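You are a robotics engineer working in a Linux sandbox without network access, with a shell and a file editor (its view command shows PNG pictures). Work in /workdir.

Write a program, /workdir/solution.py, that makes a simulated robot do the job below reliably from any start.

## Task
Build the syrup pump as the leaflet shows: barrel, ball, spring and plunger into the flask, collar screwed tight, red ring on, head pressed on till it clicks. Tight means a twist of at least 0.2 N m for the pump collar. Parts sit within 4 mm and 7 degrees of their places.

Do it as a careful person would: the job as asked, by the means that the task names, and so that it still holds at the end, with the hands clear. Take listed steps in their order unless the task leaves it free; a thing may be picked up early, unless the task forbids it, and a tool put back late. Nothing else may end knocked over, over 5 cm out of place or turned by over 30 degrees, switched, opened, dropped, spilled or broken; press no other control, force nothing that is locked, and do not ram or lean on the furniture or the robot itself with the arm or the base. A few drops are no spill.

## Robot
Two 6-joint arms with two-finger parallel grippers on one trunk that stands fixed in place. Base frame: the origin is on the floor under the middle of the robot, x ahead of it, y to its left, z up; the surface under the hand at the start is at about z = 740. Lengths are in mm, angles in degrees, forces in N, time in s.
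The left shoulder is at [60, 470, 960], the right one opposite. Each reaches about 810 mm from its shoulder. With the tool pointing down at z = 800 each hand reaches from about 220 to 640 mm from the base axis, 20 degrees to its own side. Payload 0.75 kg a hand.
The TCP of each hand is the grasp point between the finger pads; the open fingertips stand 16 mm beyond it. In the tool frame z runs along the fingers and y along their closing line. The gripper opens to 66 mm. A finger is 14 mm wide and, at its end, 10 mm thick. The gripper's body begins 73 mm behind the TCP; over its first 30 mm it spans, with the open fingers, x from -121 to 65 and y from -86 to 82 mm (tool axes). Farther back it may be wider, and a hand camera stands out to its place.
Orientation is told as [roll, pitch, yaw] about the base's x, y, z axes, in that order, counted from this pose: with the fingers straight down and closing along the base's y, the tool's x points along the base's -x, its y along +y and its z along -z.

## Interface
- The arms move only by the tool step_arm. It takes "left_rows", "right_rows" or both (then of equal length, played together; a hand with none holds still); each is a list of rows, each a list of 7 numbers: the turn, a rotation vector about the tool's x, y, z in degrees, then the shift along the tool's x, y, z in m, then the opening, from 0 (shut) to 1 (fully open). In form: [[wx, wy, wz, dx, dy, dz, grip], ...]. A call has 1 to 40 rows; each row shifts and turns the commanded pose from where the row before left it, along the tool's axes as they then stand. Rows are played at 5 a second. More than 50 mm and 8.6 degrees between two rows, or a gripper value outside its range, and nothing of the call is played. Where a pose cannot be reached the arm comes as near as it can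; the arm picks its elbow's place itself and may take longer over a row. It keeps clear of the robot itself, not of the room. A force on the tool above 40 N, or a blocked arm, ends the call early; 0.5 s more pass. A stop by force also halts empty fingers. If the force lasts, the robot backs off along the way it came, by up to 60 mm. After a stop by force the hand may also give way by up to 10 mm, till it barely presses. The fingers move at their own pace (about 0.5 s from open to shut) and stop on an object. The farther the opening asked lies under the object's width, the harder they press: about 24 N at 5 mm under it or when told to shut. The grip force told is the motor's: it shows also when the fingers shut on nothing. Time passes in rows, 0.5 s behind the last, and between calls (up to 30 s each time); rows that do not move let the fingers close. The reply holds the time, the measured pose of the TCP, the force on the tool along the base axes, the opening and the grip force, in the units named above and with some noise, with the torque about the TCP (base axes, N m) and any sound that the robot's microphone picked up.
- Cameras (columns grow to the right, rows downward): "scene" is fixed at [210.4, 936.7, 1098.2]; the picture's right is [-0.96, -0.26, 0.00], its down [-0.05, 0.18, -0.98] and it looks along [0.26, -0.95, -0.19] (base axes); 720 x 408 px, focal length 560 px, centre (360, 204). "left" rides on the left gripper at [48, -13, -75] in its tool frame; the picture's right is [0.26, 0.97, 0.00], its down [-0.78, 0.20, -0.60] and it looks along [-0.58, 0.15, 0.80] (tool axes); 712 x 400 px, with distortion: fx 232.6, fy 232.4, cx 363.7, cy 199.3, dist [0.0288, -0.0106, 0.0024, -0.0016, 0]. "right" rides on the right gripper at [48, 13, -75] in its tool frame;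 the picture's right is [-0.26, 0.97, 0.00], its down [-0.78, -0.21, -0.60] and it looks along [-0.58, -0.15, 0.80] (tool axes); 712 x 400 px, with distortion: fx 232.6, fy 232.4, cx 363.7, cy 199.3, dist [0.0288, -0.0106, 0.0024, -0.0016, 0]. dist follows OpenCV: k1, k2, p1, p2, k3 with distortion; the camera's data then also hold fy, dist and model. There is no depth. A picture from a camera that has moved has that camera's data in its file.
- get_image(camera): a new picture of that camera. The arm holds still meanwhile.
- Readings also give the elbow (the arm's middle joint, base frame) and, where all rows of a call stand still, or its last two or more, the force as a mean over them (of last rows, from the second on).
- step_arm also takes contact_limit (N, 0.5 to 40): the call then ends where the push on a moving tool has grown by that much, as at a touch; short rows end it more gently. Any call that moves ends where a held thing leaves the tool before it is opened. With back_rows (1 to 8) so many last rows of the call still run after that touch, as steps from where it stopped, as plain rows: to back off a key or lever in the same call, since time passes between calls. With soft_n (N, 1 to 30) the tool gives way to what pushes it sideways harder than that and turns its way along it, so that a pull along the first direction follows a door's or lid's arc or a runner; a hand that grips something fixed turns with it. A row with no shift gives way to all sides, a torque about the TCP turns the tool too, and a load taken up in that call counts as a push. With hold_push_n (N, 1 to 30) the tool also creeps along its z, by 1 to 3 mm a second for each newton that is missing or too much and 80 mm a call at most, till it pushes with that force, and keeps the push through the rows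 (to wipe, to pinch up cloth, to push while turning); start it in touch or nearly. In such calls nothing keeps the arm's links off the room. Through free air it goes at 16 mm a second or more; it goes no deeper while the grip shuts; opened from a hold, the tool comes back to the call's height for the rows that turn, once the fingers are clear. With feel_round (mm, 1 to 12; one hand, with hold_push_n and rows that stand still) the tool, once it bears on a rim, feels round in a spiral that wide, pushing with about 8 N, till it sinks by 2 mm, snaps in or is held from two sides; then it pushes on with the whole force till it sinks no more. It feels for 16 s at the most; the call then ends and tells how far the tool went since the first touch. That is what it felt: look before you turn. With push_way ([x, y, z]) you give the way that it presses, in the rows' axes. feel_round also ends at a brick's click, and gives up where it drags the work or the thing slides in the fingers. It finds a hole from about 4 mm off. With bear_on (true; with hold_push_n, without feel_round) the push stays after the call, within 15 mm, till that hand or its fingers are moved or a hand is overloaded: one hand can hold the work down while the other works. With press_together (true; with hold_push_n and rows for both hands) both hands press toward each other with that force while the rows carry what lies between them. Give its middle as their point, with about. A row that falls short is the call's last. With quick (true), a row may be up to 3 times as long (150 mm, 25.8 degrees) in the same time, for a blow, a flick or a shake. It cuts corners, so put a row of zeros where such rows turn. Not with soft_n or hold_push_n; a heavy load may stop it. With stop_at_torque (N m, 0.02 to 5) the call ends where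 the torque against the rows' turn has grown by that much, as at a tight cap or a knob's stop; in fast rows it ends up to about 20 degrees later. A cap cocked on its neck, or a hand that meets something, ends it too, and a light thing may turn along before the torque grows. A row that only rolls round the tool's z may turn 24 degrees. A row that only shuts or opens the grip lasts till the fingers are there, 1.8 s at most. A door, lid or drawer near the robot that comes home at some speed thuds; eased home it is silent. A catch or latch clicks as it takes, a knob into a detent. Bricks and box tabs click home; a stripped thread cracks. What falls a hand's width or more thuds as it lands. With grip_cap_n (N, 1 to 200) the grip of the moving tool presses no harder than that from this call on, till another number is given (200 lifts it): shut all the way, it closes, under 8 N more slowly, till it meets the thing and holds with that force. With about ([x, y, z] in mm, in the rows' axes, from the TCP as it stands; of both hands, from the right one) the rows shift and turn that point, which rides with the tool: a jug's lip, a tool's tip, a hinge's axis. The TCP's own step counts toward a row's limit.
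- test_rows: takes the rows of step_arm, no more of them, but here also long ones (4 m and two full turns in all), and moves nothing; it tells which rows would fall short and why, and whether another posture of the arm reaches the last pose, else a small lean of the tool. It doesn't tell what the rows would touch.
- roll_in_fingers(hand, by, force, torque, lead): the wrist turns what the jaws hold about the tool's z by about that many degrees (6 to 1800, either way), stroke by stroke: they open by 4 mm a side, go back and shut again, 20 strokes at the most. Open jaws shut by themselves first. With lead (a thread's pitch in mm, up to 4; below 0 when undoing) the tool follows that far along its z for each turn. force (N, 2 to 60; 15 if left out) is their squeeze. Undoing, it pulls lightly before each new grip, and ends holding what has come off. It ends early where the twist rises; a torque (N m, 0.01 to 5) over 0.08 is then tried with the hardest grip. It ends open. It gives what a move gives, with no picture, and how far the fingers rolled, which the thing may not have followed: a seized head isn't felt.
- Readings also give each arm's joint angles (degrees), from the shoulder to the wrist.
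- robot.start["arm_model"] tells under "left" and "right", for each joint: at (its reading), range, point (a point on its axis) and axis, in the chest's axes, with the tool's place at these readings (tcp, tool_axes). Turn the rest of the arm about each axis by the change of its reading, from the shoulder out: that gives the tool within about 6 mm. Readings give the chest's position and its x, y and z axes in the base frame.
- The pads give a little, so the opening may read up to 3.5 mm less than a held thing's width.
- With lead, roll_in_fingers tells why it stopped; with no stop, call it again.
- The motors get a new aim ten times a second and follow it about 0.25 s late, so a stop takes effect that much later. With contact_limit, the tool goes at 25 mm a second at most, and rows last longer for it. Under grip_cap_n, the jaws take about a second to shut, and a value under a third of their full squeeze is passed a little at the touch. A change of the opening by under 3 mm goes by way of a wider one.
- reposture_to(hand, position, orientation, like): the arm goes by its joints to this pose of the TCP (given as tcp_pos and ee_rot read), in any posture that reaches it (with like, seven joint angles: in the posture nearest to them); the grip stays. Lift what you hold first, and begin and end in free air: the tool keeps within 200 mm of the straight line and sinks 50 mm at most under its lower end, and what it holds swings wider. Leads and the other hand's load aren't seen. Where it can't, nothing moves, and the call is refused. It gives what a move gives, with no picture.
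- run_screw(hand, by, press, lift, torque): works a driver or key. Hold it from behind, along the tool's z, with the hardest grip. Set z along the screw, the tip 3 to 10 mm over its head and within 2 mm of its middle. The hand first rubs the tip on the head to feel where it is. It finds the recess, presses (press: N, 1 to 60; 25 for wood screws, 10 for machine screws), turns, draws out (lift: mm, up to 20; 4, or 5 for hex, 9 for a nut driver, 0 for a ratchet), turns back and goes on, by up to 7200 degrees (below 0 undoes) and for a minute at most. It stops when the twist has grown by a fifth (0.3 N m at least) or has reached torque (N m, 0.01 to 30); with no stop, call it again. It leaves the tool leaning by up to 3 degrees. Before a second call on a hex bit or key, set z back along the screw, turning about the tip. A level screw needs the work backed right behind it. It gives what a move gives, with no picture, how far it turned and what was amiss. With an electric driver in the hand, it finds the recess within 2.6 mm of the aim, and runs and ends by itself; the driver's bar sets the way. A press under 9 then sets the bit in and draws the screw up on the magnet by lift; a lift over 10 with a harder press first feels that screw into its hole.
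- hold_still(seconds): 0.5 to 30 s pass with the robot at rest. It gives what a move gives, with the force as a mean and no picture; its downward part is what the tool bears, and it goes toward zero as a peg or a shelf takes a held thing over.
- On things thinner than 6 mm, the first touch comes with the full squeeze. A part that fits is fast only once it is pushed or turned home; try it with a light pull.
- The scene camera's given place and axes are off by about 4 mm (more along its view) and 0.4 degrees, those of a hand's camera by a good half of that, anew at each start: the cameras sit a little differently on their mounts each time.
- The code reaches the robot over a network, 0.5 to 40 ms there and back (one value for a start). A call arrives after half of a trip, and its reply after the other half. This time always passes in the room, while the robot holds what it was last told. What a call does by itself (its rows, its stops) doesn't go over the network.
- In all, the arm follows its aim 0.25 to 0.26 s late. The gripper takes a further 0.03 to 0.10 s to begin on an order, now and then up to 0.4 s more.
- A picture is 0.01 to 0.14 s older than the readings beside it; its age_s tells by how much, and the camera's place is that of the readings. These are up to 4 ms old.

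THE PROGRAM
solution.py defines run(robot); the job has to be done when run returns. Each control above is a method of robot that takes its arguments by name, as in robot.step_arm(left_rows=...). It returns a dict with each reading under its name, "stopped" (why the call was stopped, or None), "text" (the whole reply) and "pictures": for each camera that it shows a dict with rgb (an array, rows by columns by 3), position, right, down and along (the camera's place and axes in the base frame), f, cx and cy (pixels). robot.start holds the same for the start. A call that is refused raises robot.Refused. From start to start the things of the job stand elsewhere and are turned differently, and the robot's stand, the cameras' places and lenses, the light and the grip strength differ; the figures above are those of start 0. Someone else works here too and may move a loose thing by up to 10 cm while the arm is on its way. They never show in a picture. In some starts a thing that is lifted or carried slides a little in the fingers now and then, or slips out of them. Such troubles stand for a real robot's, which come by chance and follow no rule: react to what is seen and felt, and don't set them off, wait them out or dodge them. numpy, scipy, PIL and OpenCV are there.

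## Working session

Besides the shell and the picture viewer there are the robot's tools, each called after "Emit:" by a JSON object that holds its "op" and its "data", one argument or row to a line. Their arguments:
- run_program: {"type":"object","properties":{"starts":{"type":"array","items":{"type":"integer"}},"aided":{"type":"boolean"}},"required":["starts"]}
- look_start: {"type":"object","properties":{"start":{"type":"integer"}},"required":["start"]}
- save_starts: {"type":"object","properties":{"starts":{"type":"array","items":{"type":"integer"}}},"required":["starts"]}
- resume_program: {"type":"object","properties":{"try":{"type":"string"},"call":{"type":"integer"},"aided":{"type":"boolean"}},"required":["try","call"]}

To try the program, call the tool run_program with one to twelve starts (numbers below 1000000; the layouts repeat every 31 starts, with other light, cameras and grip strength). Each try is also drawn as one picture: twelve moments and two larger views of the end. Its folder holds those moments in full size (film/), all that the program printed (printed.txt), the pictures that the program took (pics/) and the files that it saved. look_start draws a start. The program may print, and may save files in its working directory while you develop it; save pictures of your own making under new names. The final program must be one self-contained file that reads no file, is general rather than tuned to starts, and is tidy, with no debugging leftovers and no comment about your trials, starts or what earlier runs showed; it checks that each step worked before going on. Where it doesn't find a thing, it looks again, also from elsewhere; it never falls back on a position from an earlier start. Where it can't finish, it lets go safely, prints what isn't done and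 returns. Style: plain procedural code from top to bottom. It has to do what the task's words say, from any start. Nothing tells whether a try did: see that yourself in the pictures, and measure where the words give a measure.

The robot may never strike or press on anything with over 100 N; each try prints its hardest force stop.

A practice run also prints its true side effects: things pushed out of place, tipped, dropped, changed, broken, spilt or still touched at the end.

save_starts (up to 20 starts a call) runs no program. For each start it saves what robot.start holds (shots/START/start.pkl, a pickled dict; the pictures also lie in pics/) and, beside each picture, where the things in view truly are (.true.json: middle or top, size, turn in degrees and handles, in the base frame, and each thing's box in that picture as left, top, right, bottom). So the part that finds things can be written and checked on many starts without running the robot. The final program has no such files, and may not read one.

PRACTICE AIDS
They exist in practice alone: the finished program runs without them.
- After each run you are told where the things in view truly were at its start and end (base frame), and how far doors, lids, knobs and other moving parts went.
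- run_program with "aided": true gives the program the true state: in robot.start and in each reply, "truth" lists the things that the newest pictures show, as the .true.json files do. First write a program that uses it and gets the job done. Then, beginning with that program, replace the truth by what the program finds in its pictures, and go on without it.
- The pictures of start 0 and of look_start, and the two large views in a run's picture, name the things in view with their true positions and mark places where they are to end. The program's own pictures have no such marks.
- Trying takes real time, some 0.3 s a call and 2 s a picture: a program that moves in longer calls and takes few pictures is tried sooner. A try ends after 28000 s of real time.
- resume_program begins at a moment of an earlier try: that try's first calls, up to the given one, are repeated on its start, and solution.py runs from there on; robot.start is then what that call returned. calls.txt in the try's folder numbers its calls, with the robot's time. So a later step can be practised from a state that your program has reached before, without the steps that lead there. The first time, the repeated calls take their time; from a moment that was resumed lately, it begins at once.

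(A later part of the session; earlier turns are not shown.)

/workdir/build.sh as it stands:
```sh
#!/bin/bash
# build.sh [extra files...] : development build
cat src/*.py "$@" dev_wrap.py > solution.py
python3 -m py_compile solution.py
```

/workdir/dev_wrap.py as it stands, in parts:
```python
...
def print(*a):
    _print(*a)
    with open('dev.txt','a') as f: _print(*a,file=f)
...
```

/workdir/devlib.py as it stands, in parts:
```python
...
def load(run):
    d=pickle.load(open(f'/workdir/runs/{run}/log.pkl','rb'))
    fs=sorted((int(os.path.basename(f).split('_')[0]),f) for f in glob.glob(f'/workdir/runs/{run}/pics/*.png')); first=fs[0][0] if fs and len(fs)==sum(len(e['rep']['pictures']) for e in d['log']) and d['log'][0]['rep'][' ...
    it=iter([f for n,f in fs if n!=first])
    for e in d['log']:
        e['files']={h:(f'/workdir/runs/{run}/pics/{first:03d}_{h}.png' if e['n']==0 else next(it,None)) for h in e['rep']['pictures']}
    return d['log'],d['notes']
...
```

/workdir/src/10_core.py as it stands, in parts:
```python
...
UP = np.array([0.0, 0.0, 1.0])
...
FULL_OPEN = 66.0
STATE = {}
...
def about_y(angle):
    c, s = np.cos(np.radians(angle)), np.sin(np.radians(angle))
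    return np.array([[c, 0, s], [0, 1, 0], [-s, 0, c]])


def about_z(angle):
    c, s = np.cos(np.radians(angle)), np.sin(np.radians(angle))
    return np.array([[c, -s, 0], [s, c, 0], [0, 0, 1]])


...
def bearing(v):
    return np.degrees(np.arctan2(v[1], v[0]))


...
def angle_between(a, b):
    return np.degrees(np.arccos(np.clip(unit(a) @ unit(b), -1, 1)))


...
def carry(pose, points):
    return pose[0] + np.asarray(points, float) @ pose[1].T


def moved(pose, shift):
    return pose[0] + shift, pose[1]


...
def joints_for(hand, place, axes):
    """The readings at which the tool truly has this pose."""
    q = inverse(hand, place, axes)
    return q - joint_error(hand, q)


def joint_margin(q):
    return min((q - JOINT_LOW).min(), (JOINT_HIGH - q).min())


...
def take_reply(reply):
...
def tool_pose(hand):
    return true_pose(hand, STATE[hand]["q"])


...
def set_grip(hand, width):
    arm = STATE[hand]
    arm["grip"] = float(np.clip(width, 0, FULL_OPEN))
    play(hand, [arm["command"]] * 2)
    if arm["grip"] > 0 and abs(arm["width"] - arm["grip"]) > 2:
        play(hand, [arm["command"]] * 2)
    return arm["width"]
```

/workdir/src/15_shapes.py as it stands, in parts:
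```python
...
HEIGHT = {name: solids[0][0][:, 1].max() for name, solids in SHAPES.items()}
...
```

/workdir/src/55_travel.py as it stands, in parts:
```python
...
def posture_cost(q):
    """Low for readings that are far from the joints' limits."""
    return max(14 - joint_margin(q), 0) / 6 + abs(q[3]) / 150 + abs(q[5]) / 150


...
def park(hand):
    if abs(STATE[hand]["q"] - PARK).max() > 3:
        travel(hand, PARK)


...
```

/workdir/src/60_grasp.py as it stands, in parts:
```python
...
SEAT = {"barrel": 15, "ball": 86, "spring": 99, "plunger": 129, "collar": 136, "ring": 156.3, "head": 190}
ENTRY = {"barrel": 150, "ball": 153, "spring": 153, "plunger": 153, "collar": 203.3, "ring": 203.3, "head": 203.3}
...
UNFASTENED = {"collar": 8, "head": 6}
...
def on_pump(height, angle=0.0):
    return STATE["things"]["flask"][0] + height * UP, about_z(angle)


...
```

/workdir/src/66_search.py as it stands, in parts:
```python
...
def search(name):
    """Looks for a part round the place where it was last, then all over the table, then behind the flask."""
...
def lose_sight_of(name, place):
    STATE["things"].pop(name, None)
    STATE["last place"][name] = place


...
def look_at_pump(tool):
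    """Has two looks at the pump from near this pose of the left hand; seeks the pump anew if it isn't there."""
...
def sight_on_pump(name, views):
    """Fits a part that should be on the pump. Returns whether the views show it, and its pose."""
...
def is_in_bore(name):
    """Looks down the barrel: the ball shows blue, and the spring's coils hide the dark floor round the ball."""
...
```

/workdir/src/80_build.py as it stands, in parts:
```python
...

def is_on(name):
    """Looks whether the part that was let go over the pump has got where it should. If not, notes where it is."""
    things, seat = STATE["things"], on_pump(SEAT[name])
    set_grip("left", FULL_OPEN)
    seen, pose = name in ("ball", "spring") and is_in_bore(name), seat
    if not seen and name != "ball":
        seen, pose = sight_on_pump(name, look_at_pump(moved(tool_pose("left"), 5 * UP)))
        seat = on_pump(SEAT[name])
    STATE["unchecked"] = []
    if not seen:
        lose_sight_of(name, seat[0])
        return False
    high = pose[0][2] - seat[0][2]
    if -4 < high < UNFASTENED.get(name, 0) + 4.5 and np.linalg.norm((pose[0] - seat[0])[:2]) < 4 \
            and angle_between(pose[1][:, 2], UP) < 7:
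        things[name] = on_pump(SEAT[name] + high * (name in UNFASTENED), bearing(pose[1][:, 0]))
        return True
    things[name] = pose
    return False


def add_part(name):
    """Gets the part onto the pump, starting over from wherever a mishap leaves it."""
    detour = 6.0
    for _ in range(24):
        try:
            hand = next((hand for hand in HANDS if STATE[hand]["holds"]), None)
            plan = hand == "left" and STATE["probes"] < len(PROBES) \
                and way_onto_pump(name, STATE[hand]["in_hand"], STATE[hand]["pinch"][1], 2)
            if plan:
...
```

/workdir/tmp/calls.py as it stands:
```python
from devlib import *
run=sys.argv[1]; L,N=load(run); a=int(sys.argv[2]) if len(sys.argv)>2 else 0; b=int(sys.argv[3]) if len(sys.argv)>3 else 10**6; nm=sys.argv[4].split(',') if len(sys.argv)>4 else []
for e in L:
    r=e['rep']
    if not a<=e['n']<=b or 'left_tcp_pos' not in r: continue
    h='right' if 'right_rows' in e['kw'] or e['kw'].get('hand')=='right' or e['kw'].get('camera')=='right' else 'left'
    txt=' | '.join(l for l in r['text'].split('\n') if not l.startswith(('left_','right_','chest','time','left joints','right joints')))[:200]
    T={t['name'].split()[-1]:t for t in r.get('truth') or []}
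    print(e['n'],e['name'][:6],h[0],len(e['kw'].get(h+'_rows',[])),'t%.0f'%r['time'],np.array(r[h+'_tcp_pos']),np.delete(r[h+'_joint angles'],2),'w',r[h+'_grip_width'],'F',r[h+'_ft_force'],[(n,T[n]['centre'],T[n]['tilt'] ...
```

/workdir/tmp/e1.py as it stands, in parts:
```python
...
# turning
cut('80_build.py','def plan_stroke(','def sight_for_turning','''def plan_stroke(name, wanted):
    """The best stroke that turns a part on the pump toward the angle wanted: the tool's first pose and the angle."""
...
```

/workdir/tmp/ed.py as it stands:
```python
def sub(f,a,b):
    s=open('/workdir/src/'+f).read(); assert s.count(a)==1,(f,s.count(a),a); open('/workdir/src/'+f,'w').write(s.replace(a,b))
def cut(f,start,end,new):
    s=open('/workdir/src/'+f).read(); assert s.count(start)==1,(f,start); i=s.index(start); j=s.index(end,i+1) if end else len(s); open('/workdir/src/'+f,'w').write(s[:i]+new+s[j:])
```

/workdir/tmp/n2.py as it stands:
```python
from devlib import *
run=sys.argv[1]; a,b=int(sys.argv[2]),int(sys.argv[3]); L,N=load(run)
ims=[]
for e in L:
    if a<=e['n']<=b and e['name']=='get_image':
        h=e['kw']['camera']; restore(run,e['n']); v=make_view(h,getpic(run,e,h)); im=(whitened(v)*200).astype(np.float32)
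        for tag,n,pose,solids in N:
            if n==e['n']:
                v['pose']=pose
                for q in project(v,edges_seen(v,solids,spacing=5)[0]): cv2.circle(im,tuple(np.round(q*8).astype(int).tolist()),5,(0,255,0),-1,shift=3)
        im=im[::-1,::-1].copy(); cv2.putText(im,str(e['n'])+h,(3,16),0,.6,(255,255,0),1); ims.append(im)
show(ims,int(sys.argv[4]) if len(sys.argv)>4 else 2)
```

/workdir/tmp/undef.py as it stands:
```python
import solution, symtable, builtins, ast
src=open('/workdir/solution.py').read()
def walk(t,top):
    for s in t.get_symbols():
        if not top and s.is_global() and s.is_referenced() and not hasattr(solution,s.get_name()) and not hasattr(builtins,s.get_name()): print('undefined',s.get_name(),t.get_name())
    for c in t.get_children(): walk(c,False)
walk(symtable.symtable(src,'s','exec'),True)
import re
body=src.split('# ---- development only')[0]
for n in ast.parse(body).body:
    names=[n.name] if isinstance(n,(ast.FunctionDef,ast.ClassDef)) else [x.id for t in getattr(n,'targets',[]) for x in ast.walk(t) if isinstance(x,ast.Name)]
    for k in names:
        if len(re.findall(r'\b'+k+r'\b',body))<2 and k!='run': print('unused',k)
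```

```bash
cd /workdir; ./py tmp/calls.py 046_start213 86 116 barrel,flask | cut -c1-280; ./py tmp/n2.py 046_start213 86 113 2
```

```text
86 repost l 0 t130 [527.2  78.9 783.6] [ 41.   60.4  44.2  -3.5  67.2 107.3] w 22.6 F [3.3, -2.9, -1.5] [('barrel', [540.0, 103.0, 777.0], 86), ('flask', [367.0, 241.0, 815.0], 0)] 
87 step_a l 22 t135 [ 401.1  237.7 1044. ] [  5.9  19.6 106.   82.7  98.1  53.2] w 22.6 F [0.8, 0.4, 1.8] [('barrel', [396.0, 227.0, 999.0], 1), ('flask', [367.0, 241.0, 815.0], 0)] 
88 step_a l 1 t136 [ 401.   237.7 1043.9] [  5.9  19.6 106.   82.7  98.1  53.2] w 22.6 F [1.0, -0.1, 1.6] [('barrel', [396.0, 227.0, 999.0], 1), ('flask', [367.0, 241.0, 815.0], 0)] 
90 step_a l 4 t137 [ 404.   272.2 1020.3] [  0.9  22.5 107.   79.  101.4  49.1] w 22.6 F [0.0, -0.1, 1.3] [('barrel', [398.0, 262.0, 974.0], 1), ('flask', [367.0, 241.0, 815.0], 0)] 
91 step_a l 1 t138 [ 403.9  272.2 1020.1] [  0.9  22.5 107.   79.  101.5  49.1] w 22.6 F [1.0, -1.0, 1.9] [('barrel', [398.0, 262.0, 974.0], 1), ('flask', [367.0, 241.0, 815.0], 0)] 
93 step_a l 4 t140 [ 372.6  250.5 1016.7] [  4.4  18.4 114.6  80.6  98.   45.8] w 22.6 F [5.1, 0.9, -2.2] [('barrel', [366.0, 241.0, 971.0], 0), ('flask', [367.0, 241.0, 815.0], 0)] 
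94 step_a l 4 t141 [ 372.6  250.4 1005. ] [  4.4  19.8 115.2  80.4  97.5  44.1] w 22.6 F [1.2, 0.7, 2.4] [('barrel', [366.0, 241.0, 959.0], 1), ('flask', [367.0, 241.0, 815.0], 0)] 
95 step_a l 1 t142 [ 372.6  250.4 1004.9] [  4.4  19.9 115.2  80.5  97.5  44.1] w 22.6 F [-0.9, 1.1, 1.1] [('barrel', [366.0, 241.0, 958.0], 1), ('flask', [367.0, 241.0, 815.0], 0)] 
96 step_a l 1 t143 [ 373.4  249.8 1005.4] [  4.4  20.  115.2  80.9  97.5  44.1] w 22.6 F [-1.5, -0.8, 1.6] [('barrel', [367.0, 240.0, 959.0], 1), ('flask', [367.0, 241.0, 815.0], 0)] 
97 step_a l 8 t145 [373.4 250.1 994.1] [  4.4  21.5 115.4  80.5  97.2  42.1] w 22.6 F [1.3, 0.4, 1.3] [('barrel', [366.0, 240.0, 947.0], 1), ('flask', [367.0, 241.0, 815.0], 0)] 
98 step_a l 18 t149 [372.7 250.1 943.1] [  4.4  29.2 116.1  79.7  95.9  34.1] w 22.6 F [0.1, 0.2, 2.7] [('barrel', [364.0, 241.0, 895.0], 1), ('flask', [367.0, 241.0, 815.0], 0)] 
99 step_a l 1 t150 [373.8 249.9 942.8] [  4.4  29.3 116.1  80.1  95.8  33.7] w 22.6 F [0.5, 0.9, 1.8] [('barrel', [366.0, 240.0, 895.0], 1), ('flask', [367.0, 241.0, 815.0], 0)] 
100 step_a l 8 t152 [375.1 249.8 932.2] [  4.3  31.1 115.7  80.   95.6  32.3] w 22.6 F [-3.3, 0.4, 1.7] [('barrel', [367.0, 240.0, 884.0], 1), ('flask', [367.0, 241.0, 815.0], 0)] 
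101 step_a l 10 t155 [375.6 249.5 908.6] [  4.4  35.  115.1  79.8  94.8  28.7] w 22.6 F [-3.5, 1.2, 3.7] [('barrel', [367.0, 240.0, 860.0], 0), ('flask', [367.0, 241.0, 815.0], 0)] 
102 step_a l 1 t155 [375.7 249.5 908.6] [  4.4  35.  115.1  79.8  94.8  28.7] w 22.6 F [-3.4, 2.2, 3.8] [('barrel', [367.0, 240.0, 860.0], 0), ('flask', [367.0, 241.0, 815.0], 0)] 
104 step_a l 2 t157 [375.2 248.4 906.7] [  4.5  35.4 114.9  79.8  94.9  28.6] w 35.3 F [-3.6, 0.6, 2.5] [('barrel', [367.0, 241.0, 824.0], 0), ('flask', [367.0, 241.0, 815.0], 0)] 
105 step_a l 8 t159 [375.1 248.3 940.5] [  4.6  29.7 115.6  80.   95.5  33.7] w 35.3 F [3.1, -0.2, -3.3] [('barrel', [367.0, 241.0, 824.0], 0), ('flask', [367.0, 241.0, 815.0], 0)] 
106 step_a l 2 t160 [374.8 248.2 941.4] [  4.6  29.6 115.6  80.   95.7  33.7] w 66.3 F [3.1, -0.3, -3.0] [('barrel', [367.0, 241.0, 824.0], 0), ('flask', [367.0, 241.0, 815.0], 0)] 
107 repost l 0 t161 [374.8 248.2 941.6] [  4.6  29.6 115.6  80.   95.7  33.7] w 66.3 F [0.6, -0.4, -0.7] [('barrel', [367.0, 241.0, 824.0], 0), ('flask', [367.0, 241.0, 815.0], 0)] 
108 step_a l 5 t163 [ 335.2  225.5 1005. ] [  9.   15.1 123.3  83.7  93.7  40.9] w 66.3 F [4.0, 0.0, -1.8] [('barrel', [367.0, 241.0, 824.0], 0), ('flask', [367.0, 241.0, 815.0], 0)] 
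109 step_a l 1 t163 [ 335.1  225.5 1005.1] [  9.   15.  123.3  83.7  93.7  40.9] w 66.3 F [3.8, -0.2, -2.7] [('barrel', [367.0, 241.0, 824.0], 0), ('flask', [367.0, 241.0, 815.0], 0)] 
111 step_a l 5 t165 [411.8 250.  944.8] [  4.   33.2 106.3  79.6  96.8  39.2] w 66.3 F [-5.1, 0.2, 2.2] [('barrel', [367.0, 241.0, 824.0], 0), ('flask', [367.0, 241.0, 815.0], 0)] 
112 step_a l 1 t166 [411.9 250.  944.8] [  4.   33.2 106.3  79.5  96.8  39.2] w 66.3 F [-4.5, 0.4, 1.5] [('barrel', [367.0, 241.0, 824.0], 0), ('flask', [367.0, 241.0, 815.0], 0)] 
114 step_a l 2 t174 [413.  250.4 944.9] [  3.9  33.3 106.   79.5  96.8  39.2] w 66.3 F [-3.9, -0.7, 2.0] [('barrel', [367.0, 241.0, 824.0], 0), ('flask', [367.0, 241.0, 815.0], 0)] 
115 step_a l 18 t179 [433.2 250.3 899.3] [ 21.5  41.4  65.8  20.6 104.8  35.1] w 66.3 F [-2.9, 1.3, 0.7] [('barrel', [367.0, 241.0, 824.0], 0), ('flask', [367.0, 241.0, 815.0], 0)] 
116 step_a l 1 t180 [433.2 250.2 899.1] [ 21.5  41.4  65.8  20.6 104.8  35.1] w 66.3 F [-1.9, 1.3, 1.0] [('barrel', [367.0, 241.0, 824.0], 0), ('flask', [367.0, 241.0, 815.0], 0)] 
```

View /workdir/tmp/a.png

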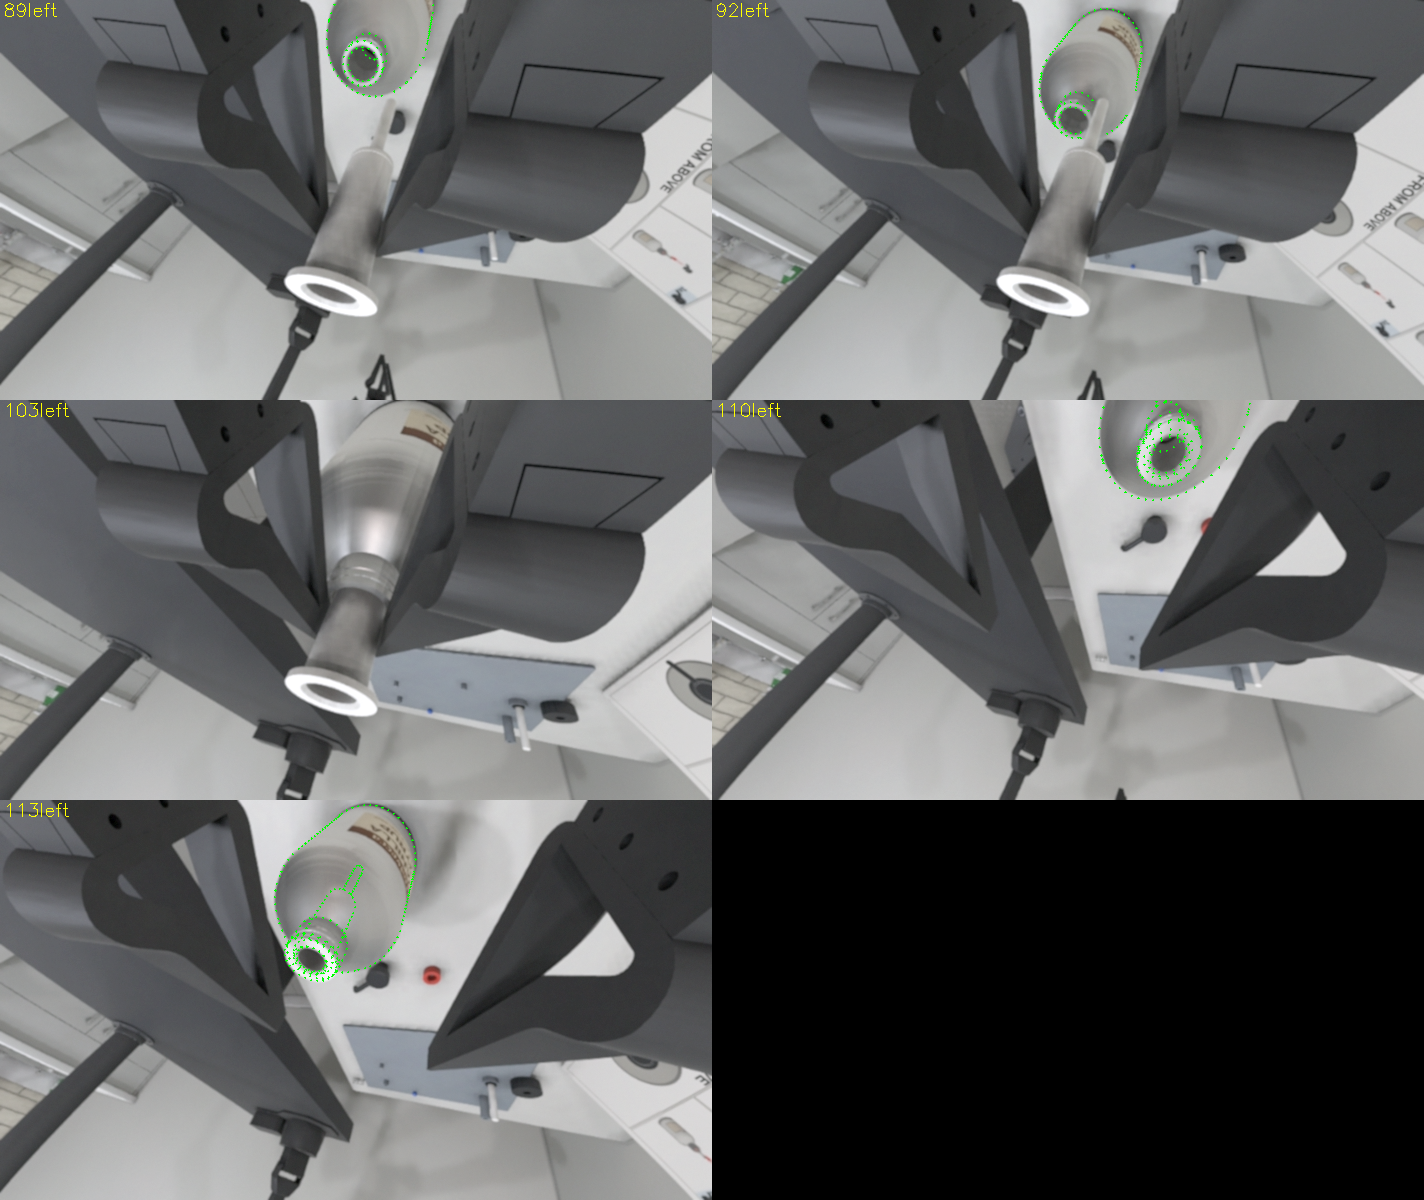

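```bash
cd /workdir; cat > tmp/onstat.py <<'EOF'
import glob,re,sys
import numpy as np
np.set_printoptions(precision=2,suppress=True,linewidth=200)
R={}
for d in sorted(glob.glob('/workdir/runs/0[3-9]*_start*')):
    if int(d.split('/')[-1][:3])<int(sys.argv[1]): continue
    try: lines=open(d+'/dev.txt').read().split('\n')
    except: continue
    part=''
    for l in lines:
        m=re.search(r'== (.*)',l)
        if m: part=m[1]
        m=re.search(r'on pump (\w+) (\w+) at \[(.*?)\] tilt (\S+) yaw (\S+) like (\S+) <true d\[(.*?)\] low (\S+) tilt (\S+)',l)
        if m:
            at=np.array(m[3].split(),float)
            R.setdefault((m[1],part),[]).append((np.hypot(*at[:2]),at[2]-float(m[8]),float(m[4]),float(m[6]),float(m[8]),float(m[9]),d.split('/')[-1]))
for k,v in R.items():
    a=np.array([x[:6] for x in v]); print(k,len(v))
    for j,n in enumerate(('off','dz','tilt','like','truelow','truetilt')):
        o=np.argsort(a[:,j]); print('   ',n,np.percentile(a[:,j],[0,5,50,95,100]),v[o[0]][6],v[o[-1]][6])
EOF
python3 tmp/onstat.py 33
```

```text
('barrel', 'add barrel') 59
    off [0.08 0.19 1.12 2.67 4.71] 043_start210 046_start213
    dz [-0.92 -0.5   0.16  1.63  2.14] 046_start218 033_start114
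    tilt [0.1 0.1 0.5 1.1 1.8] 035_start149 046_start213
    like [0.47 0.51 0.56 0.62 0.64] 043_start204 046_start219
    truelow [15. 15. 15. 15. 15.] 033_start100 046_start222
    truetilt [0. 0. 0. 0. 0.] 033_start100 046_start222
('plunger', 'add plunger') 58
    off [0.16 0.18 0.44 0.86 1.32] 045_start208 034_start124
    dz [-0.92 -0.79  0.05  0.72  1.48] 043_start207 033_start119
    tilt [0.   0.1  0.4  0.91 1.5 ] 033_start89 034_start129
    like [0.27 0.29 0.38 0.47 0.49] 034_start137 035_start153
    truelow [129. 129. 129. 129. 129.] 033_start100 046_start222
    truetilt [0. 0. 0. 1. 1.] 033_start100 046_start212
('collar', 'add collar') 58
    off [0.05 0.31 0.77 1.51 1.62] 034_start132 033_start107
    dz [-2.61 -1.29 -0.08  0.71  1.08] 034_start130 034_start136
    tilt [0.   0.1  0.35 0.81 1.3 ] 043_start209 043_start200
    like [0.47 0.51 0.54 0.57 0.59] 034_start133 046_start214
    truelow [144. 144. 144. 145. 145.] 033_start107 046_start222
    truetilt [0. 0. 0. 0. 0.] 033_start100 046_start222
('collar', 'tighten') 232
    off [0.09 0.2  0.58 1.24 1.76] 043_start203 035_start142
    dz [-2.62 -1.19 -0.19  0.73  1.54] 035_start154 034_start125
    tilt [0.  0.1 0.5 1.3 2. ] 046_start217 043_start1001
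    like [0.44 0.5  0.55 0.58 0.62] 035_start142 035_start149
    truelow [136.  136.  139.5 145.  145. ] 033_start100 046_start222
    truetilt [0. 0. 0. 0. 0.] 033_start100 046_start222
('ring', 'add ring') 58
    off [0.1  0.36 0.9  1.41 1.91] 034_start125 035_start143
    dz [-0.61 -0.11  0.81  1.94  3.33] 045_start208 034_start133
    tilt [0.5  0.6  1.1  4.64 5.3 ] 046_start216 034_start139
    like [0.49 0.51 0.56 0.6  0.61] 034_start136 046_start219
    truelow [156.5 156.5 156.5 156.5 156.5] 033_start100 046_start222
    truetilt [0. 0. 0. 0. 0.] 033_start100 046_start222
('head', 'add head') 58
    off [0.25 0.32 0.94 2.28 2.73] 043_start206 034_start127
    dz [-2.65 -2.14 -0.87  0.49  1.09] 043_start1001 035_start144
    tilt [0.2 0.3 0.8 1.8 2.6] 043_start204 035_start144
    like [0.41 0.45 0.49 0.52 0.54] 035_start144 033_start103
    truelow [195.5 195.5 196.5 197.5 198.5] 033_start115 034_start130
    truetilt [0. 0. 1. 2. 3.] 033_start107 035_start144
('head', 'finish head') 121
    off [0.1  0.2  0.78 1.94 2.76] 043_start210 034_start132
    dz [-3.55 -2.45 -0.72  0.91  1.7 ] 035_start121 046_start211
    tilt [0.1 0.2 0.9 2.3 3.2] 035_start148 034_start132
    like [0.32 0.45 0.49 0.53 0.54] 046_start221 035_start142
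    truelow [189.5 189.5 191.5 197.5 198.5] 033_start114 035_start147
    truetilt [0. 0. 1. 2. 4.] 033_start103 034_start132
```

```bash
cd /workdir/tmp; cat > e.py <<'EOF'
from ed import *
cut('80_build.py','def is_on(name):','def add_part(name):','''def is_seated(name, pose):
    """Whether a part at this pose stands upright and at its height, and meets the pump in the middle."""
    entry = min(ENTRY[name] - SEAT[name], HEIGHT[name])
    off = carry(pose, (0, 0, entry)) - on_pump(SEAT[name] + entry)[0]
    return -4 < off[2] < UNFASTENED.get(name, 0) + 4.5 and np.hypot(*off[:2]) < 4 and angle_between(pose[1][:, 2], UP) < 10


def stands_over_pump(name):
    """Poses of the left hand from which to check a part on the pump: where it is, if that is near, and straight above."""
    here, over = moved(tool_pose("left"), 5 * UP), on_pump(SEAT[name] + HEIGHT[name] + 50)[0]
    tools = [(over, about_z(angle) @ about_y(180 - lean)) for lean in (0, 20, -20) for angle in range(0, 360, 30)]
    above = min(tools, key=lambda tool: posture_cost(joints_for("left", *tool)))
    return [here, above] if np.linalg.norm(here[0] - over) < 110 else [above]


def is_on(name):
    """Looks whether the part that was let go over the pump has got where it should. If not, notes where it is."""
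    park("right")
    set_grip("left", FULL_OPEN)
    seen, pose = name in ("ball", "spring") and is_in_bore(name), on_pump(SEAT[name])
    for tool in [] if seen or name == "ball" else stands_over_pump(name):
        seen, pose = sight_on_pump(name, look_at_pump(tool))
        if seen and is_seated(name, pose):
            break
    STATE["unchecked"], seat = [], on_pump(SEAT[name])[0]
    if not seen:
        lose_sight_of(name, seat)
        return False
    if not is_seated(name, pose):
        STATE["things"][name] = pose
        return False
    STATE["things"][name] = on_pump(SEAT[name] + (pose[0] - seat)[2] * (name in UNFASTENED), bearing(pose[1][:, 0]))
    return True


''')
EOF
python3 e.py; cd ..; python3 tmp/undef.py; cat > tmp/t.py <<'EOF'
from devlib import *
import re
D=[]
for d in sorted(glob.glob('/workdir/runs/04[36]_*')):
    run=os.path.basename(d); dd=pickle.load(open(d+'/log.pkl','rb')); L=dd['log']
    lines=open(d+'/dev.txt').read().split('\n'); out=[]
    for l in lines:
        m=re.match(r'\[(\d+) \S+ put on (\w+)',l)
        if m: cur=m[2]
        m=re.match(r'\[(\d+) \S+ let go (\w+) held at \[(.*?)\]',l)
        if m and 'cur' in dir() and cur==m[2]:
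            n=int(m[1]); cur=None; name=m[2]
            if name in('ball',): continue
            s=[s for s in dd['snaps'] if s[0]<=n][-1]; STATE.clear(); STATE.update(s[2])
            take_reply([e for e in L if e['n']<=n+2 and 'left_tcp_pos' in e['rep']][-1]['rep'])
            over=on_pump(SEAT[name]+HEIGHT[name]+50)[0]; st=stands_over_pump(name)
            out.append(f"{name} {np.linalg.norm(tool_pose('left')[0]-over):.0f} m{joint_margin(joints_for('left',*st[-1])):.0f}")
    print(run,out)
EOF
./py tmp/t.py
```

```text
043_start1001 ['barrel 12 m37', 'spring 27 m37', 'plunger 18 m28', 'collar 8 m36', 'ring 8 m34', 'head 14 m24']
043_start200 ['barrel 12 m24', 'spring 28 m28', 'plunger 21 m15', 'collar 10 m24', 'ring 3 m21', 'head 10 m37']
043_start201 ['barrel 12 m26', 'spring 31 m30', 'plunger 16 m18', 'collar 9 m26', 'ring 6 m23', 'head 11 m15']
043_start202 ['barrel 12 m41', 'spring 28 m42', 'plunger 19 m32', 'collar 8 m41', 'ring 8 m38', 'head 14 m29']
043_start203 ['barrel 12 m46', 'spring 30 m50', 'plunger 17 m37', 'collar 9 m46', 'ring 8 m43', 'head 7 m35']
043_start204 ['barrel 14 m19', 'spring 29 m23', 'plunger 22 m38', 'collar 11 m19', 'ring 5 m16', 'head 79 m35']
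043_start205 ['barrel 13 m37', 'spring 32 m36', 'plunger 18 m28', 'collar 9 m36', 'ring 9 m34', 'head 8 m24']
043_start206 ['barrel 11 m47', 'spring 29 m51', 'plunger 21 m38', 'collar 8 m46', 'ring 5 m44', 'head 12 m35']
043_start207 ['barrel 16 m46', 'spring 29 m45', 'plunger 19 m37', 'collar 10 m45', 'ring 5 m43', 'head 11 m34']
043_start208 ['barrel 10 m50', 'spring 29 m52']
043_start209 ['barrel 13 m44', 'spring 29 m45', 'plunger 22 m35', 'collar 9 m43', 'ring 7 m41', 'head 8 m32']
043_start210 ['barrel 14 m31', 'spring 30 m35', 'plunger 21 m22', 'collar 13 m31', 'ring 13 m29', 'head 9 m20']
046_start211 ['barrel 13 m31', 'spring 28 m31', 'plunger 20 m22', 'collar 8 m32', 'ring 6 m29', 'head 78 m19']
046_start212 ['barrel 12 m45', 'spring 27 m45', 'plunger 21 m36', 'collar 10 m44', 'ring 4 m42', 'head 9 m33']
046_start213 ['barrel 12 m46']
046_start214 ['barrel 13 m49', 'spring 27 m52', 'plunger 19 m40', 'collar 9 m48', 'ring 5 m46', 'head 9 m37']
046_start215 ['barrel 16 m26', 'spring 32 m30', 'plunger 20 m17', 'collar 8 m25', 'ring 7 m23', 'head 13 m15']
046_start216 ['barrel 34 m39', 'spring 31 m35', 'plunger 14 m47', 'collar 7 m39', 'ring 7 m41', 'head 54 m50']
046_start217 ['barrel 10 m36', 'spring 29 m35', 'plunger 16 m37', 'collar 8 m36', 'ring 6 m37', 'head 8 m35']
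046_start218 ['barrel 10 m43', 'spring 25 m44', 'plunger 20 m34', 'collar 7 m42', 'ring 5 m40', 'head 8 m31']
046_start219 ['barrel 10 m42', 'spring 28 m39', 'plunger 17 m44', 'collar 9 m42', 'ring 9 m43', 'head 8 m41']
046_start220 ['barrel 12 m31', 'spring 28 m26', 'plunger 19 m40', 'collar 8 m31', 'ring 8 m34', 'head 21 m43']
046_start221 ['barrel 12 m38', 'spring 28 m39', 'plunger 22 m29', 'collar 10 m37', 'ring 7 m35', 'head 7 m26']
046_start222 ['barrel 6 m47', 'spring 28 m48', 'plunger 21 m39', 'collar 9 m47', 'ring 6 m44', 'head 9 m36']
```

```bash
cd /workdir; ./build.sh
```

```text
(no output)
```

Emit:
{"op": "run_program", "data": {
  "starts": [213,223,224,225,226,227,228,229,230,231,232,233],
  "aided": true
}}

```text
start 213: the program ran to its end; ended at 1159 s after 831 calls; force stops 0; side effects: none; picture: runs/047_start213/film.png
truly, at the start (base frame, mm): syrup flask middle [367.0, 241.0, 815.0], turned 119.0 degrees; pump barrel middle [538.0, 106.0, 752.0], turned -24.0 degrees; valve ball middle [401.0, -269.0, 754.0], turned -44.0 degrees; pump spring middle [256.0, -269.0, 747.0], turned 88.0 degrees; pump plunger middle [539.0, -151.0, 785.0], turned -89.0 degrees; portion ring middle [431.0, 104.0, 746.0], turned 106.0 degrees; pump collar middle [590.0, -143.0, 758.0], turned 40.0 degrees; pump head middle [349.0, 101.0, 754.0], turned -53.0 degrees; pump parts board middle [434.0, -158.0, 766.0], turned -89.0 degrees; pump leaflet middle [720.0, 123.0, 873.0], turned -90.0 degrees
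truly, at the end (base frame, mm): syrup flask middle [446.0, 185.0, 815.0], turned 129.0 degrees; pump plunger middle [445.0, 185.0, 906.0], turned 61.0 degrees; portion ring middle [445.0, 185.0, 903.0], turned -162.0 degrees; pump collar middle [446.0, 185.0, 886.0], turned 61.0 degrees; pump head middle [461.0, 197.0, 945.0], turned 128.0 degrees; scrap tray middle [485.0, 710.0, 755.0], turned -90.0 degrees
the flask was not where it had been
the barrel is in place
the ball is in place
the spring is not where it was
the spring is not where it was
the spring is in place
the plunger is in place
the collar is in place
the ring is in place
the head is in place

start 223: the program ran to its end; ended at 1065 s after 767 calls; force stops 0; side effects: none; picture: runs/047_start223/film.png
truly, at the start (base frame, mm): syrup flask middle [528.0, 140.0, 815.0], turned -31.0 degrees; pump barrel middle [404.0, -56.0, 760.0], turned -152.0 degrees; valve ball middle [362.0, -36.0, 754.0], turned -19.0 degrees; pump spring middle [515.0, -116.0, 763.0], turned -85.0 degrees; pump plunger middle [536.0, -74.0, 785.0], turned -91.0 degrees; portion ring middle [339.0, 64.0, 752.0], turned 64.0 degrees; pump collar middle [364.0, -136.0, 758.0], turned 11.0 degrees; pump head middle [582.0, -218.0, 762.0], turned 71.0 degrees; pump parts board middle [431.0, -78.0, 766.0], turned -91.0 degrees
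truly, at the end (base frame, mm): syrup flask middle [508.0, 195.0, 815.0], turned -30.0 degrees; pump plunger middle [509.0, 194.0, 906.0], turned 177.0 degrees; portion ring middle [509.0, 194.0, 903.0], turned -166.0 degrees; pump collar middle [508.0, 195.0, 886.0], turned 41.0 degrees; pump head middle [501.0, 175.0, 944.0], turned -29.0 degrees
the flask was not where it had been
the barrel has slipped out of the fingers
the barrel is in place
the ball is in place
the spring is in place
the plunger is in place
the collar is in place
the ring is in place
the head is in place

start 224: the program ran to its end; ended at 810 s after 598 calls; force stops 0; side effects: none; picture: runs/047_start224/film.png
truly, at the start (base frame, mm): syrup flask middle [466.0, 240.0, 815.0], turned 113.0 degrees; pump barrel middle [509.0, -79.0, 760.0], turned 136.0 degrees; valve ball middle [294.0, -81.0, 754.0], turned 51.0 degrees; pump spring middle [247.0, -96.0, 747.0], turned -92.0 degrees; pump plunger middle [528.0, -26.0, 785.0], turned -90.0 degrees; portion ring middle [367.0, 173.0, 746.0], turned 98.0 degrees; pump collar middle [566.0, 62.0, 758.0], turned -27.0 degrees; pump head middle [399.0, 45.0, 762.0], turned 119.0 degrees; pump parts board middle [423.0, -32.0, 766.0], turned -90.0 degrees
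truly, at the end (base frame, mm): syrup flask middle [462.0, 240.0, 815.0], turned 108.0 degrees; pump plunger middle [462.0, 240.0, 906.0], turned -62.0 degrees; portion ring middle [461.0, 240.0, 903.0], turned 176.0 degrees; pump collar middle [462.0, 240.0, 886.0], turned -26.0 degrees; pump head middle [482.0, 246.0, 944.0], turned 108.0 degrees
the barrel is in place
the ball is in place
the spring is in place
the plunger is in place
the collar is in place
the ring is in place
the head is in place

start 225: the program ran to its end; ended at 787 s after 587 calls; force stops 0; side effects: none; picture: runs/047_start225/film.png
truly, at the start (base frame, mm): syrup flask middle [431.0, 259.0, 815.0], turned -9.0 degrees; pump barrel middle [487.0, -133.0, 760.0], turned -99.0 degrees; valve ball middle [384.0, -48.0, 754.0], turned 76.0 degrees; pump spring middle [354.0, -83.0, 763.0], turned -168.0 degrees; pump plunger middle [530.0, -30.0, 785.0], turned -90.0 degrees; portion ring middle [431.0, 96.0, 754.0], turned -7.0 degrees; pump collar middle [362.0, -208.0, 750.0], turned -60.0 degrees; pump head middle [553.0, 74.0, 762.0], turned 90.0 degrees; pump parts board middle [425.0, -35.0, 766.0], turned -90.0 degrees; pump leaflet middle [712.0, 247.0, 873.0], turned -88.0 degrees
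truly, at the end (base frame, mm): syrup flask middle [430.0, 259.0, 815.0], turned -10.0 degrees; pump plunger middle [429.0, 259.0, 906.0], turned 173.0 degrees; portion ring middle [429.0, 260.0, 903.0], turned 18.0 degrees; pump collar middle [430.0, 259.0, 886.0], turned -40.0 degrees; pump head middle [425.0, 240.0, 944.0], turned -12.0 degrees
the barrel is in place
the ball is in place
the spring is in place
the plunger is in place
the collar is in place
the ring is in place
the head is in place

start 226: the program ran to its end; ended at 1034 s after 722 calls; force stops 0; side effects: none; picture: runs/047_start226/film.png
truly, at the start (base frame, mm): syrup flask middle [417.0, 118.0, 815.0], turned 75.0 degrees; pump barrel middle [551.0, -226.0, 760.0], turned 71.0 degrees; valve ball middle [303.0, -323.0, 746.0], turned 121.0 degrees; pump spring middle [409.0, -238.0, 763.0], turned -94.0 degrees; pump plunger middle [580.0, -180.0, 785.0], turned -90.0 degrees; portion ring middle [409.0, 28.0, 746.0], turned 157.0 degrees; pump collar middle [526.0, -102.0, 758.0], turned -80.0 degrees; pump head middle [708.0, -239.0, 754.0], turned 109.0 degrees; pump parts board middle [475.0, -185.0, 766.0], turned -90.0 degrees
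truly, at the end (base frame, mm): syrup flask middle [417.0, 118.0, 815.0], turned 75.0 degrees; pump plunger middle [417.0, 119.0, 906.0], turned 135.0 degrees; portion ring middle [417.0, 119.0, 903.0], turned 171.0 degrees; pump collar middle [417.0, 118.0, 886.0], turned -18.0 degrees; pump head middle [436.0, 114.0, 944.0], turned 75.0 degrees
the barrel is in place
the ball is in place
the spring is in place
the plunger is in place
the collar is in place
the ring is in place
the head is in place

start 227: the program ran to its end; ended at 845 s after 611 calls; force stops 0; side effects: none; picture: runs/047_start227/film.png
truly, at the start (base frame, mm): syrup flask middle [373.0, 272.0, 815.0], turned -18.0 degrees; pump barrel middle [430.0, -15.0, 760.0], turned 78.0 degrees; valve ball middle [366.0, -56.0, 754.0], turned 39.0 degrees; pump spring middle [247.0, -148.0, 747.0], turned 96.0 degrees; pump plunger middle [533.0, -30.0, 785.0], turned -87.0 degrees; portion ring middle [497.0, 270.0, 746.0], turned -132.0 degrees; pump collar middle [374.0, -185.0, 756.0], turned -56.0 degrees; pump head middle [537.0, 83.0, 762.0], turned 37.0 degrees; pump parts board middle [429.0, -40.0, 766.0], turned -87.0 degrees
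truly, at the end (base frame, mm): syrup flask middle [370.0, 271.0, 815.0], turned -21.0 degrees; pump plunger middle [370.0, 271.0, 906.0], turned -146.0 degrees; portion ring middle [370.0, 272.0, 903.0], turned -132.0 degrees; pump collar middle [370.0, 271.0, 886.0], turned -145.0 degrees; pump head middle [363.0, 252.0, 945.0], turned -21.0 degrees
the barrel is in place
the ball is in place
the spring is not where it was
the spring is in place
the plunger is in place
the collar is in place
the ring is in place
the head is in place

start 228: the program ran to its end; ended at 859 s after 606 calls; force stops 0; side effects: none; picture: runs/047_start228/film.png
truly, at the start (base frame, mm): syrup flask middle [506.0, 152.0, 815.0], turned -11.0 degrees; pump barrel middle [481.0, 36.0, 754.0], turned -178.0 degrees; valve ball middle [271.0, -186.0, 754.0], turned -90.0 degrees; pump spring middle [338.0, -72.0, 763.0], turned 108.0 degrees; pump plunger middle [530.0, -130.0, 785.0], turned -90.0 degrees; portion ring middle [397.0, 120.0, 746.0], turned 60.0 degrees; pump collar middle [444.0, -32.0, 758.0], turned 25.0 degrees; pump head middle [630.0, -178.0, 754.0], turned 154.0 degrees; pump parts board middle [425.0, -135.0, 766.0], turned -90.0 degrees
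truly, at the end (base frame, mm): syrup flask middle [506.0, 152.0, 815.0], turned -11.0 degrees; pump plunger middle [505.0, 152.0, 906.0], turned 97.0 degrees; portion ring middle [506.0, 153.0, 903.0], turned 143.0 degrees; pump collar middle [506.0, 152.0, 886.0], turned 39.0 degrees; pump head middle [501.0, 133.0, 944.0], turned -13.0 degrees; scrap tray middle [485.0, 710.0, 755.0], turned -90.0 degrees
the barrel is in place
the ball is in place
the spring is in place
the plunger is in place
the collar is in place
the ring is in place
the head is in place

start 229: the program ran to its end; ended at 1044 s after 758 calls; force stops 0; side effects: none; picture: runs/047_start229/film.png
truly, at the start (base frame, mm): syrup flask middle [495.0, 290.0, 815.0], turned -40.0 degrees; pump barrel middle [339.0, -79.0, 760.0], turned 80.0 degrees; valve ball middle [450.0, -65.0, 754.0], turned -36.0 degrees; pump spring middle [322.0, -134.0, 763.0], turned 176.0 degrees; pump plunger middle [513.0, -32.0, 785.0], turned -90.0 degrees; portion ring middle [352.0, 285.0, 746.0], turned -25.0 degrees; pump collar middle [449.0, -183.0, 755.0], turned 90.0 degrees; pump head middle [371.0, 20.0, 762.0], turned 59.0 degrees; pump parts board middle [408.0, -36.0, 766.0], turned -90.0 degrees
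truly, at the end (base frame, mm): syrup flask middle [493.0, 290.0, 815.0], turned -42.0 degrees; pump plunger middle [492.0, 290.0, 906.0], turned 155.0 degrees; portion ring middle [493.0, 290.0, 903.0], turned 7.0 degrees; pump collar middle [493.0, 290.0, 886.0], turned -16.0 degrees; pump head middle [479.0, 275.0, 945.0], turned -42.0 degrees
the barrel is in place
the ball is in place
the spring is in place
the plunger is in place
the fingers missed the collar
the fingers missed the collar
the fingers missed the collar
the fingers missed the collar
the fingers missed the collar
the fingers missed the collar
there is no way to get at the collar
the collar is not where it was
the collar is in place
the ring is in place
the head is in place

start 230: the program ran to its end; ended at 802 s after 604 calls; force stops 0; side effects: none; picture: runs/047_start230/film.png
truly, at the start (base frame, mm): syrup flask middle [351.0, 191.0, 815.0], turned 98.0 degrees; pump barrel middle [508.0, 83.0, 752.0], turned -135.0 degrees; valve ball middle [381.0, -123.0, 754.0], turned -63.0 degrees; pump spring middle [459.0, -25.0, 763.0], turned -12.0 degrees; pump plunger middle [480.0, -80.0, 785.0], turned -90.0 degrees; portion ring middle [436.0, 138.0, 746.0], turned -73.0 degrees; pump collar middle [325.0, -171.0, 758.0], turned 26.0 degrees; pump head middle [551.0, -228.0, 754.0], turned 113.0 degrees; pump parts board middle [375.0, -85.0, 766.0], turned -90.0 degrees; pump leaflet middle [660.0, 180.0, 873.0], turned -90.0 degrees
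truly, at the end (base frame, mm): syrup flask middle [350.0, 191.0, 815.0], turned 97.0 degrees; pump plunger middle [350.0, 191.0, 906.0], turned -169.0 degrees; portion ring middle [350.0, 192.0, 903.0], turned -127.0 degrees; pump collar middle [350.0, 191.0, 886.0], turned 53.0 degrees; pump head middle [370.0, 194.0, 944.0], turned 98.0 degrees
the barrel is in place
the ball is in place
the spring is in place
the plunger is in place
the collar is in place
the ring is in place
the head is in place

start 231: the program ran to its end; ended at 838 s after 619 calls; force stops 0; side effects: none; picture: runs/047_start231/film.png
truly, at the start (base frame, mm): syrup flask middle [421.0, 276.0, 815.0], turned -176.0 degrees; pump barrel middle [644.0, -171.0, 752.0], turned -13.0 degrees; valve ball middle [294.0, -133.0, 754.0], turned 21.0 degrees; pump spring middle [318.0, -186.0, 747.0], turned 180.0 degrees; pump plunger middle [530.0, -30.0, 785.0], turned -90.0 degrees; portion ring middle [384.0, 63.0, 754.0], turned -105.0 degrees; pump collar middle [518.0, 172.0, 750.0], turned -16.0 degrees; pump head middle [520.0, -201.0, 754.0], turned 27.0 degrees; pump parts board middle [425.0, -35.0, 766.0], turned -90.0 degrees; pump leaflet middle [703.0, 244.0, 873.0], turned -91.0 degrees
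truly, at the end (base frame, mm): syrup flask middle [421.0, 276.0, 815.0], turned -177.0 degrees; pump plunger middle [420.0, 276.0, 906.0], turned 48.0 degrees; portion ring middle [420.0, 276.0, 903.0], turned -80.0 degrees; pump collar middle [421.0, 276.0, 886.0], turned -21.0 degrees; pump head middle [419.0, 296.0, 945.0], turned -178.0 degrees
the barrel is in place
the ball is in place
the spring is in place
the plunger is in place
the collar is in place
the ring is in place
the head is in place

start 232: the program ran to its end; ended at 828 s after 610 calls; force stops 0; side effects: none; picture: runs/047_start232/film.png
truly, at the start (base frame, mm): syrup flask middle [382.0, 230.0, 815.0], turned 87.0 degrees; pump barrel middle [535.0, 44.0, 760.0], turned -137.0 degrees; valve ball middle [396.0, 53.0, 754.0], turned 51.0 degrees; pump spring middle [349.0, -133.0, 763.0], turned -109.0 degrees; pump plunger middle [530.0, -30.0, 785.0], turned -90.0 degrees; portion ring middle [477.0, 172.0, 746.0], turned -158.0 degrees; pump collar middle [482.0, -137.0, 758.0], turned -16.0 degrees; pump head middle [619.0, -51.0, 754.0], turned -108.0 degrees; pump parts board middle [425.0, -35.0, 766.0], turned -90.0 degrees; pump leaflet middle [714.0, 247.0, 873.0], turned -91.0 degrees
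truly, at the end (base frame, mm): syrup flask middle [380.0, 229.0, 815.0], turned 85.0 degrees; pump plunger middle [379.0, 230.0, 906.0], turned -19.0 degrees; portion ring middle [379.0, 230.0, 903.0], turned 156.0 degrees; pump collar middle [380.0, 229.0, 886.0], turned 24.0 degrees; pump head middle [399.0, 229.0, 945.0], turned 86.0 degrees
the barrel is in place
the ball is in place
the spring is in place
the plunger is in place
the collar is in place
the ring is in place
the head is not where it was
the head is in place

start 233: the program ran to its end; ended at 861 s after 644 calls; force stops 0; side effects: none; picture: runs/047_start233/film.png
truly, at the start (base frame, mm): syrup flask middle [403.0, 142.0, 815.0], turned -151.0 degrees; pump barrel middle [559.0, -286.0, 752.0], turned 150.0 degrees; valve ball middle [359.0, -107.0, 754.0], turned -61.0 degrees; pump spring middle [414.0, -177.0, 763.0], turned 38.0 degrees; pump plunger middle [480.0, -180.0, 785.0], turned -90.0 degrees; portion ring middle [301.0, -68.0, 754.0], turned 51.0 degrees; pump collar middle [311.0, -180.0, 758.0], turned -34.0 degrees; pump head middle [471.0, -7.0, 754.0], turned 82.0 degrees; pump parts board middle [375.0, -185.0, 766.0], turned -90.0 degrees; pump leaflet middle [668.0, 75.0, 873.0], turned -90.0 degrees
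truly, at the end (base frame, mm): syrup flask middle [402.0, 142.0, 815.0], turned -152.0 degrees; pump plunger middle [401.0, 142.0, 906.0], turned 60.0 degrees; portion ring middle [402.0, 142.0, 903.0], turned 66.0 degrees; pump collar middle [402.0, 142.0, 886.0], turned -46.0 degrees; pump head middle [392.0, 160.0, 945.0], turned -152.0 degrees; scrap tray middle [435.0, 660.0, 755.0], turned -90.0 degrees; pump parts board middle [375.0, -185.0, 766.0], turned -90.0 degrees
the barrel is in place
the ball is in place
the spring is in place
the plunger is in place
the collar is in place
the ring is in place
the head is in place
```

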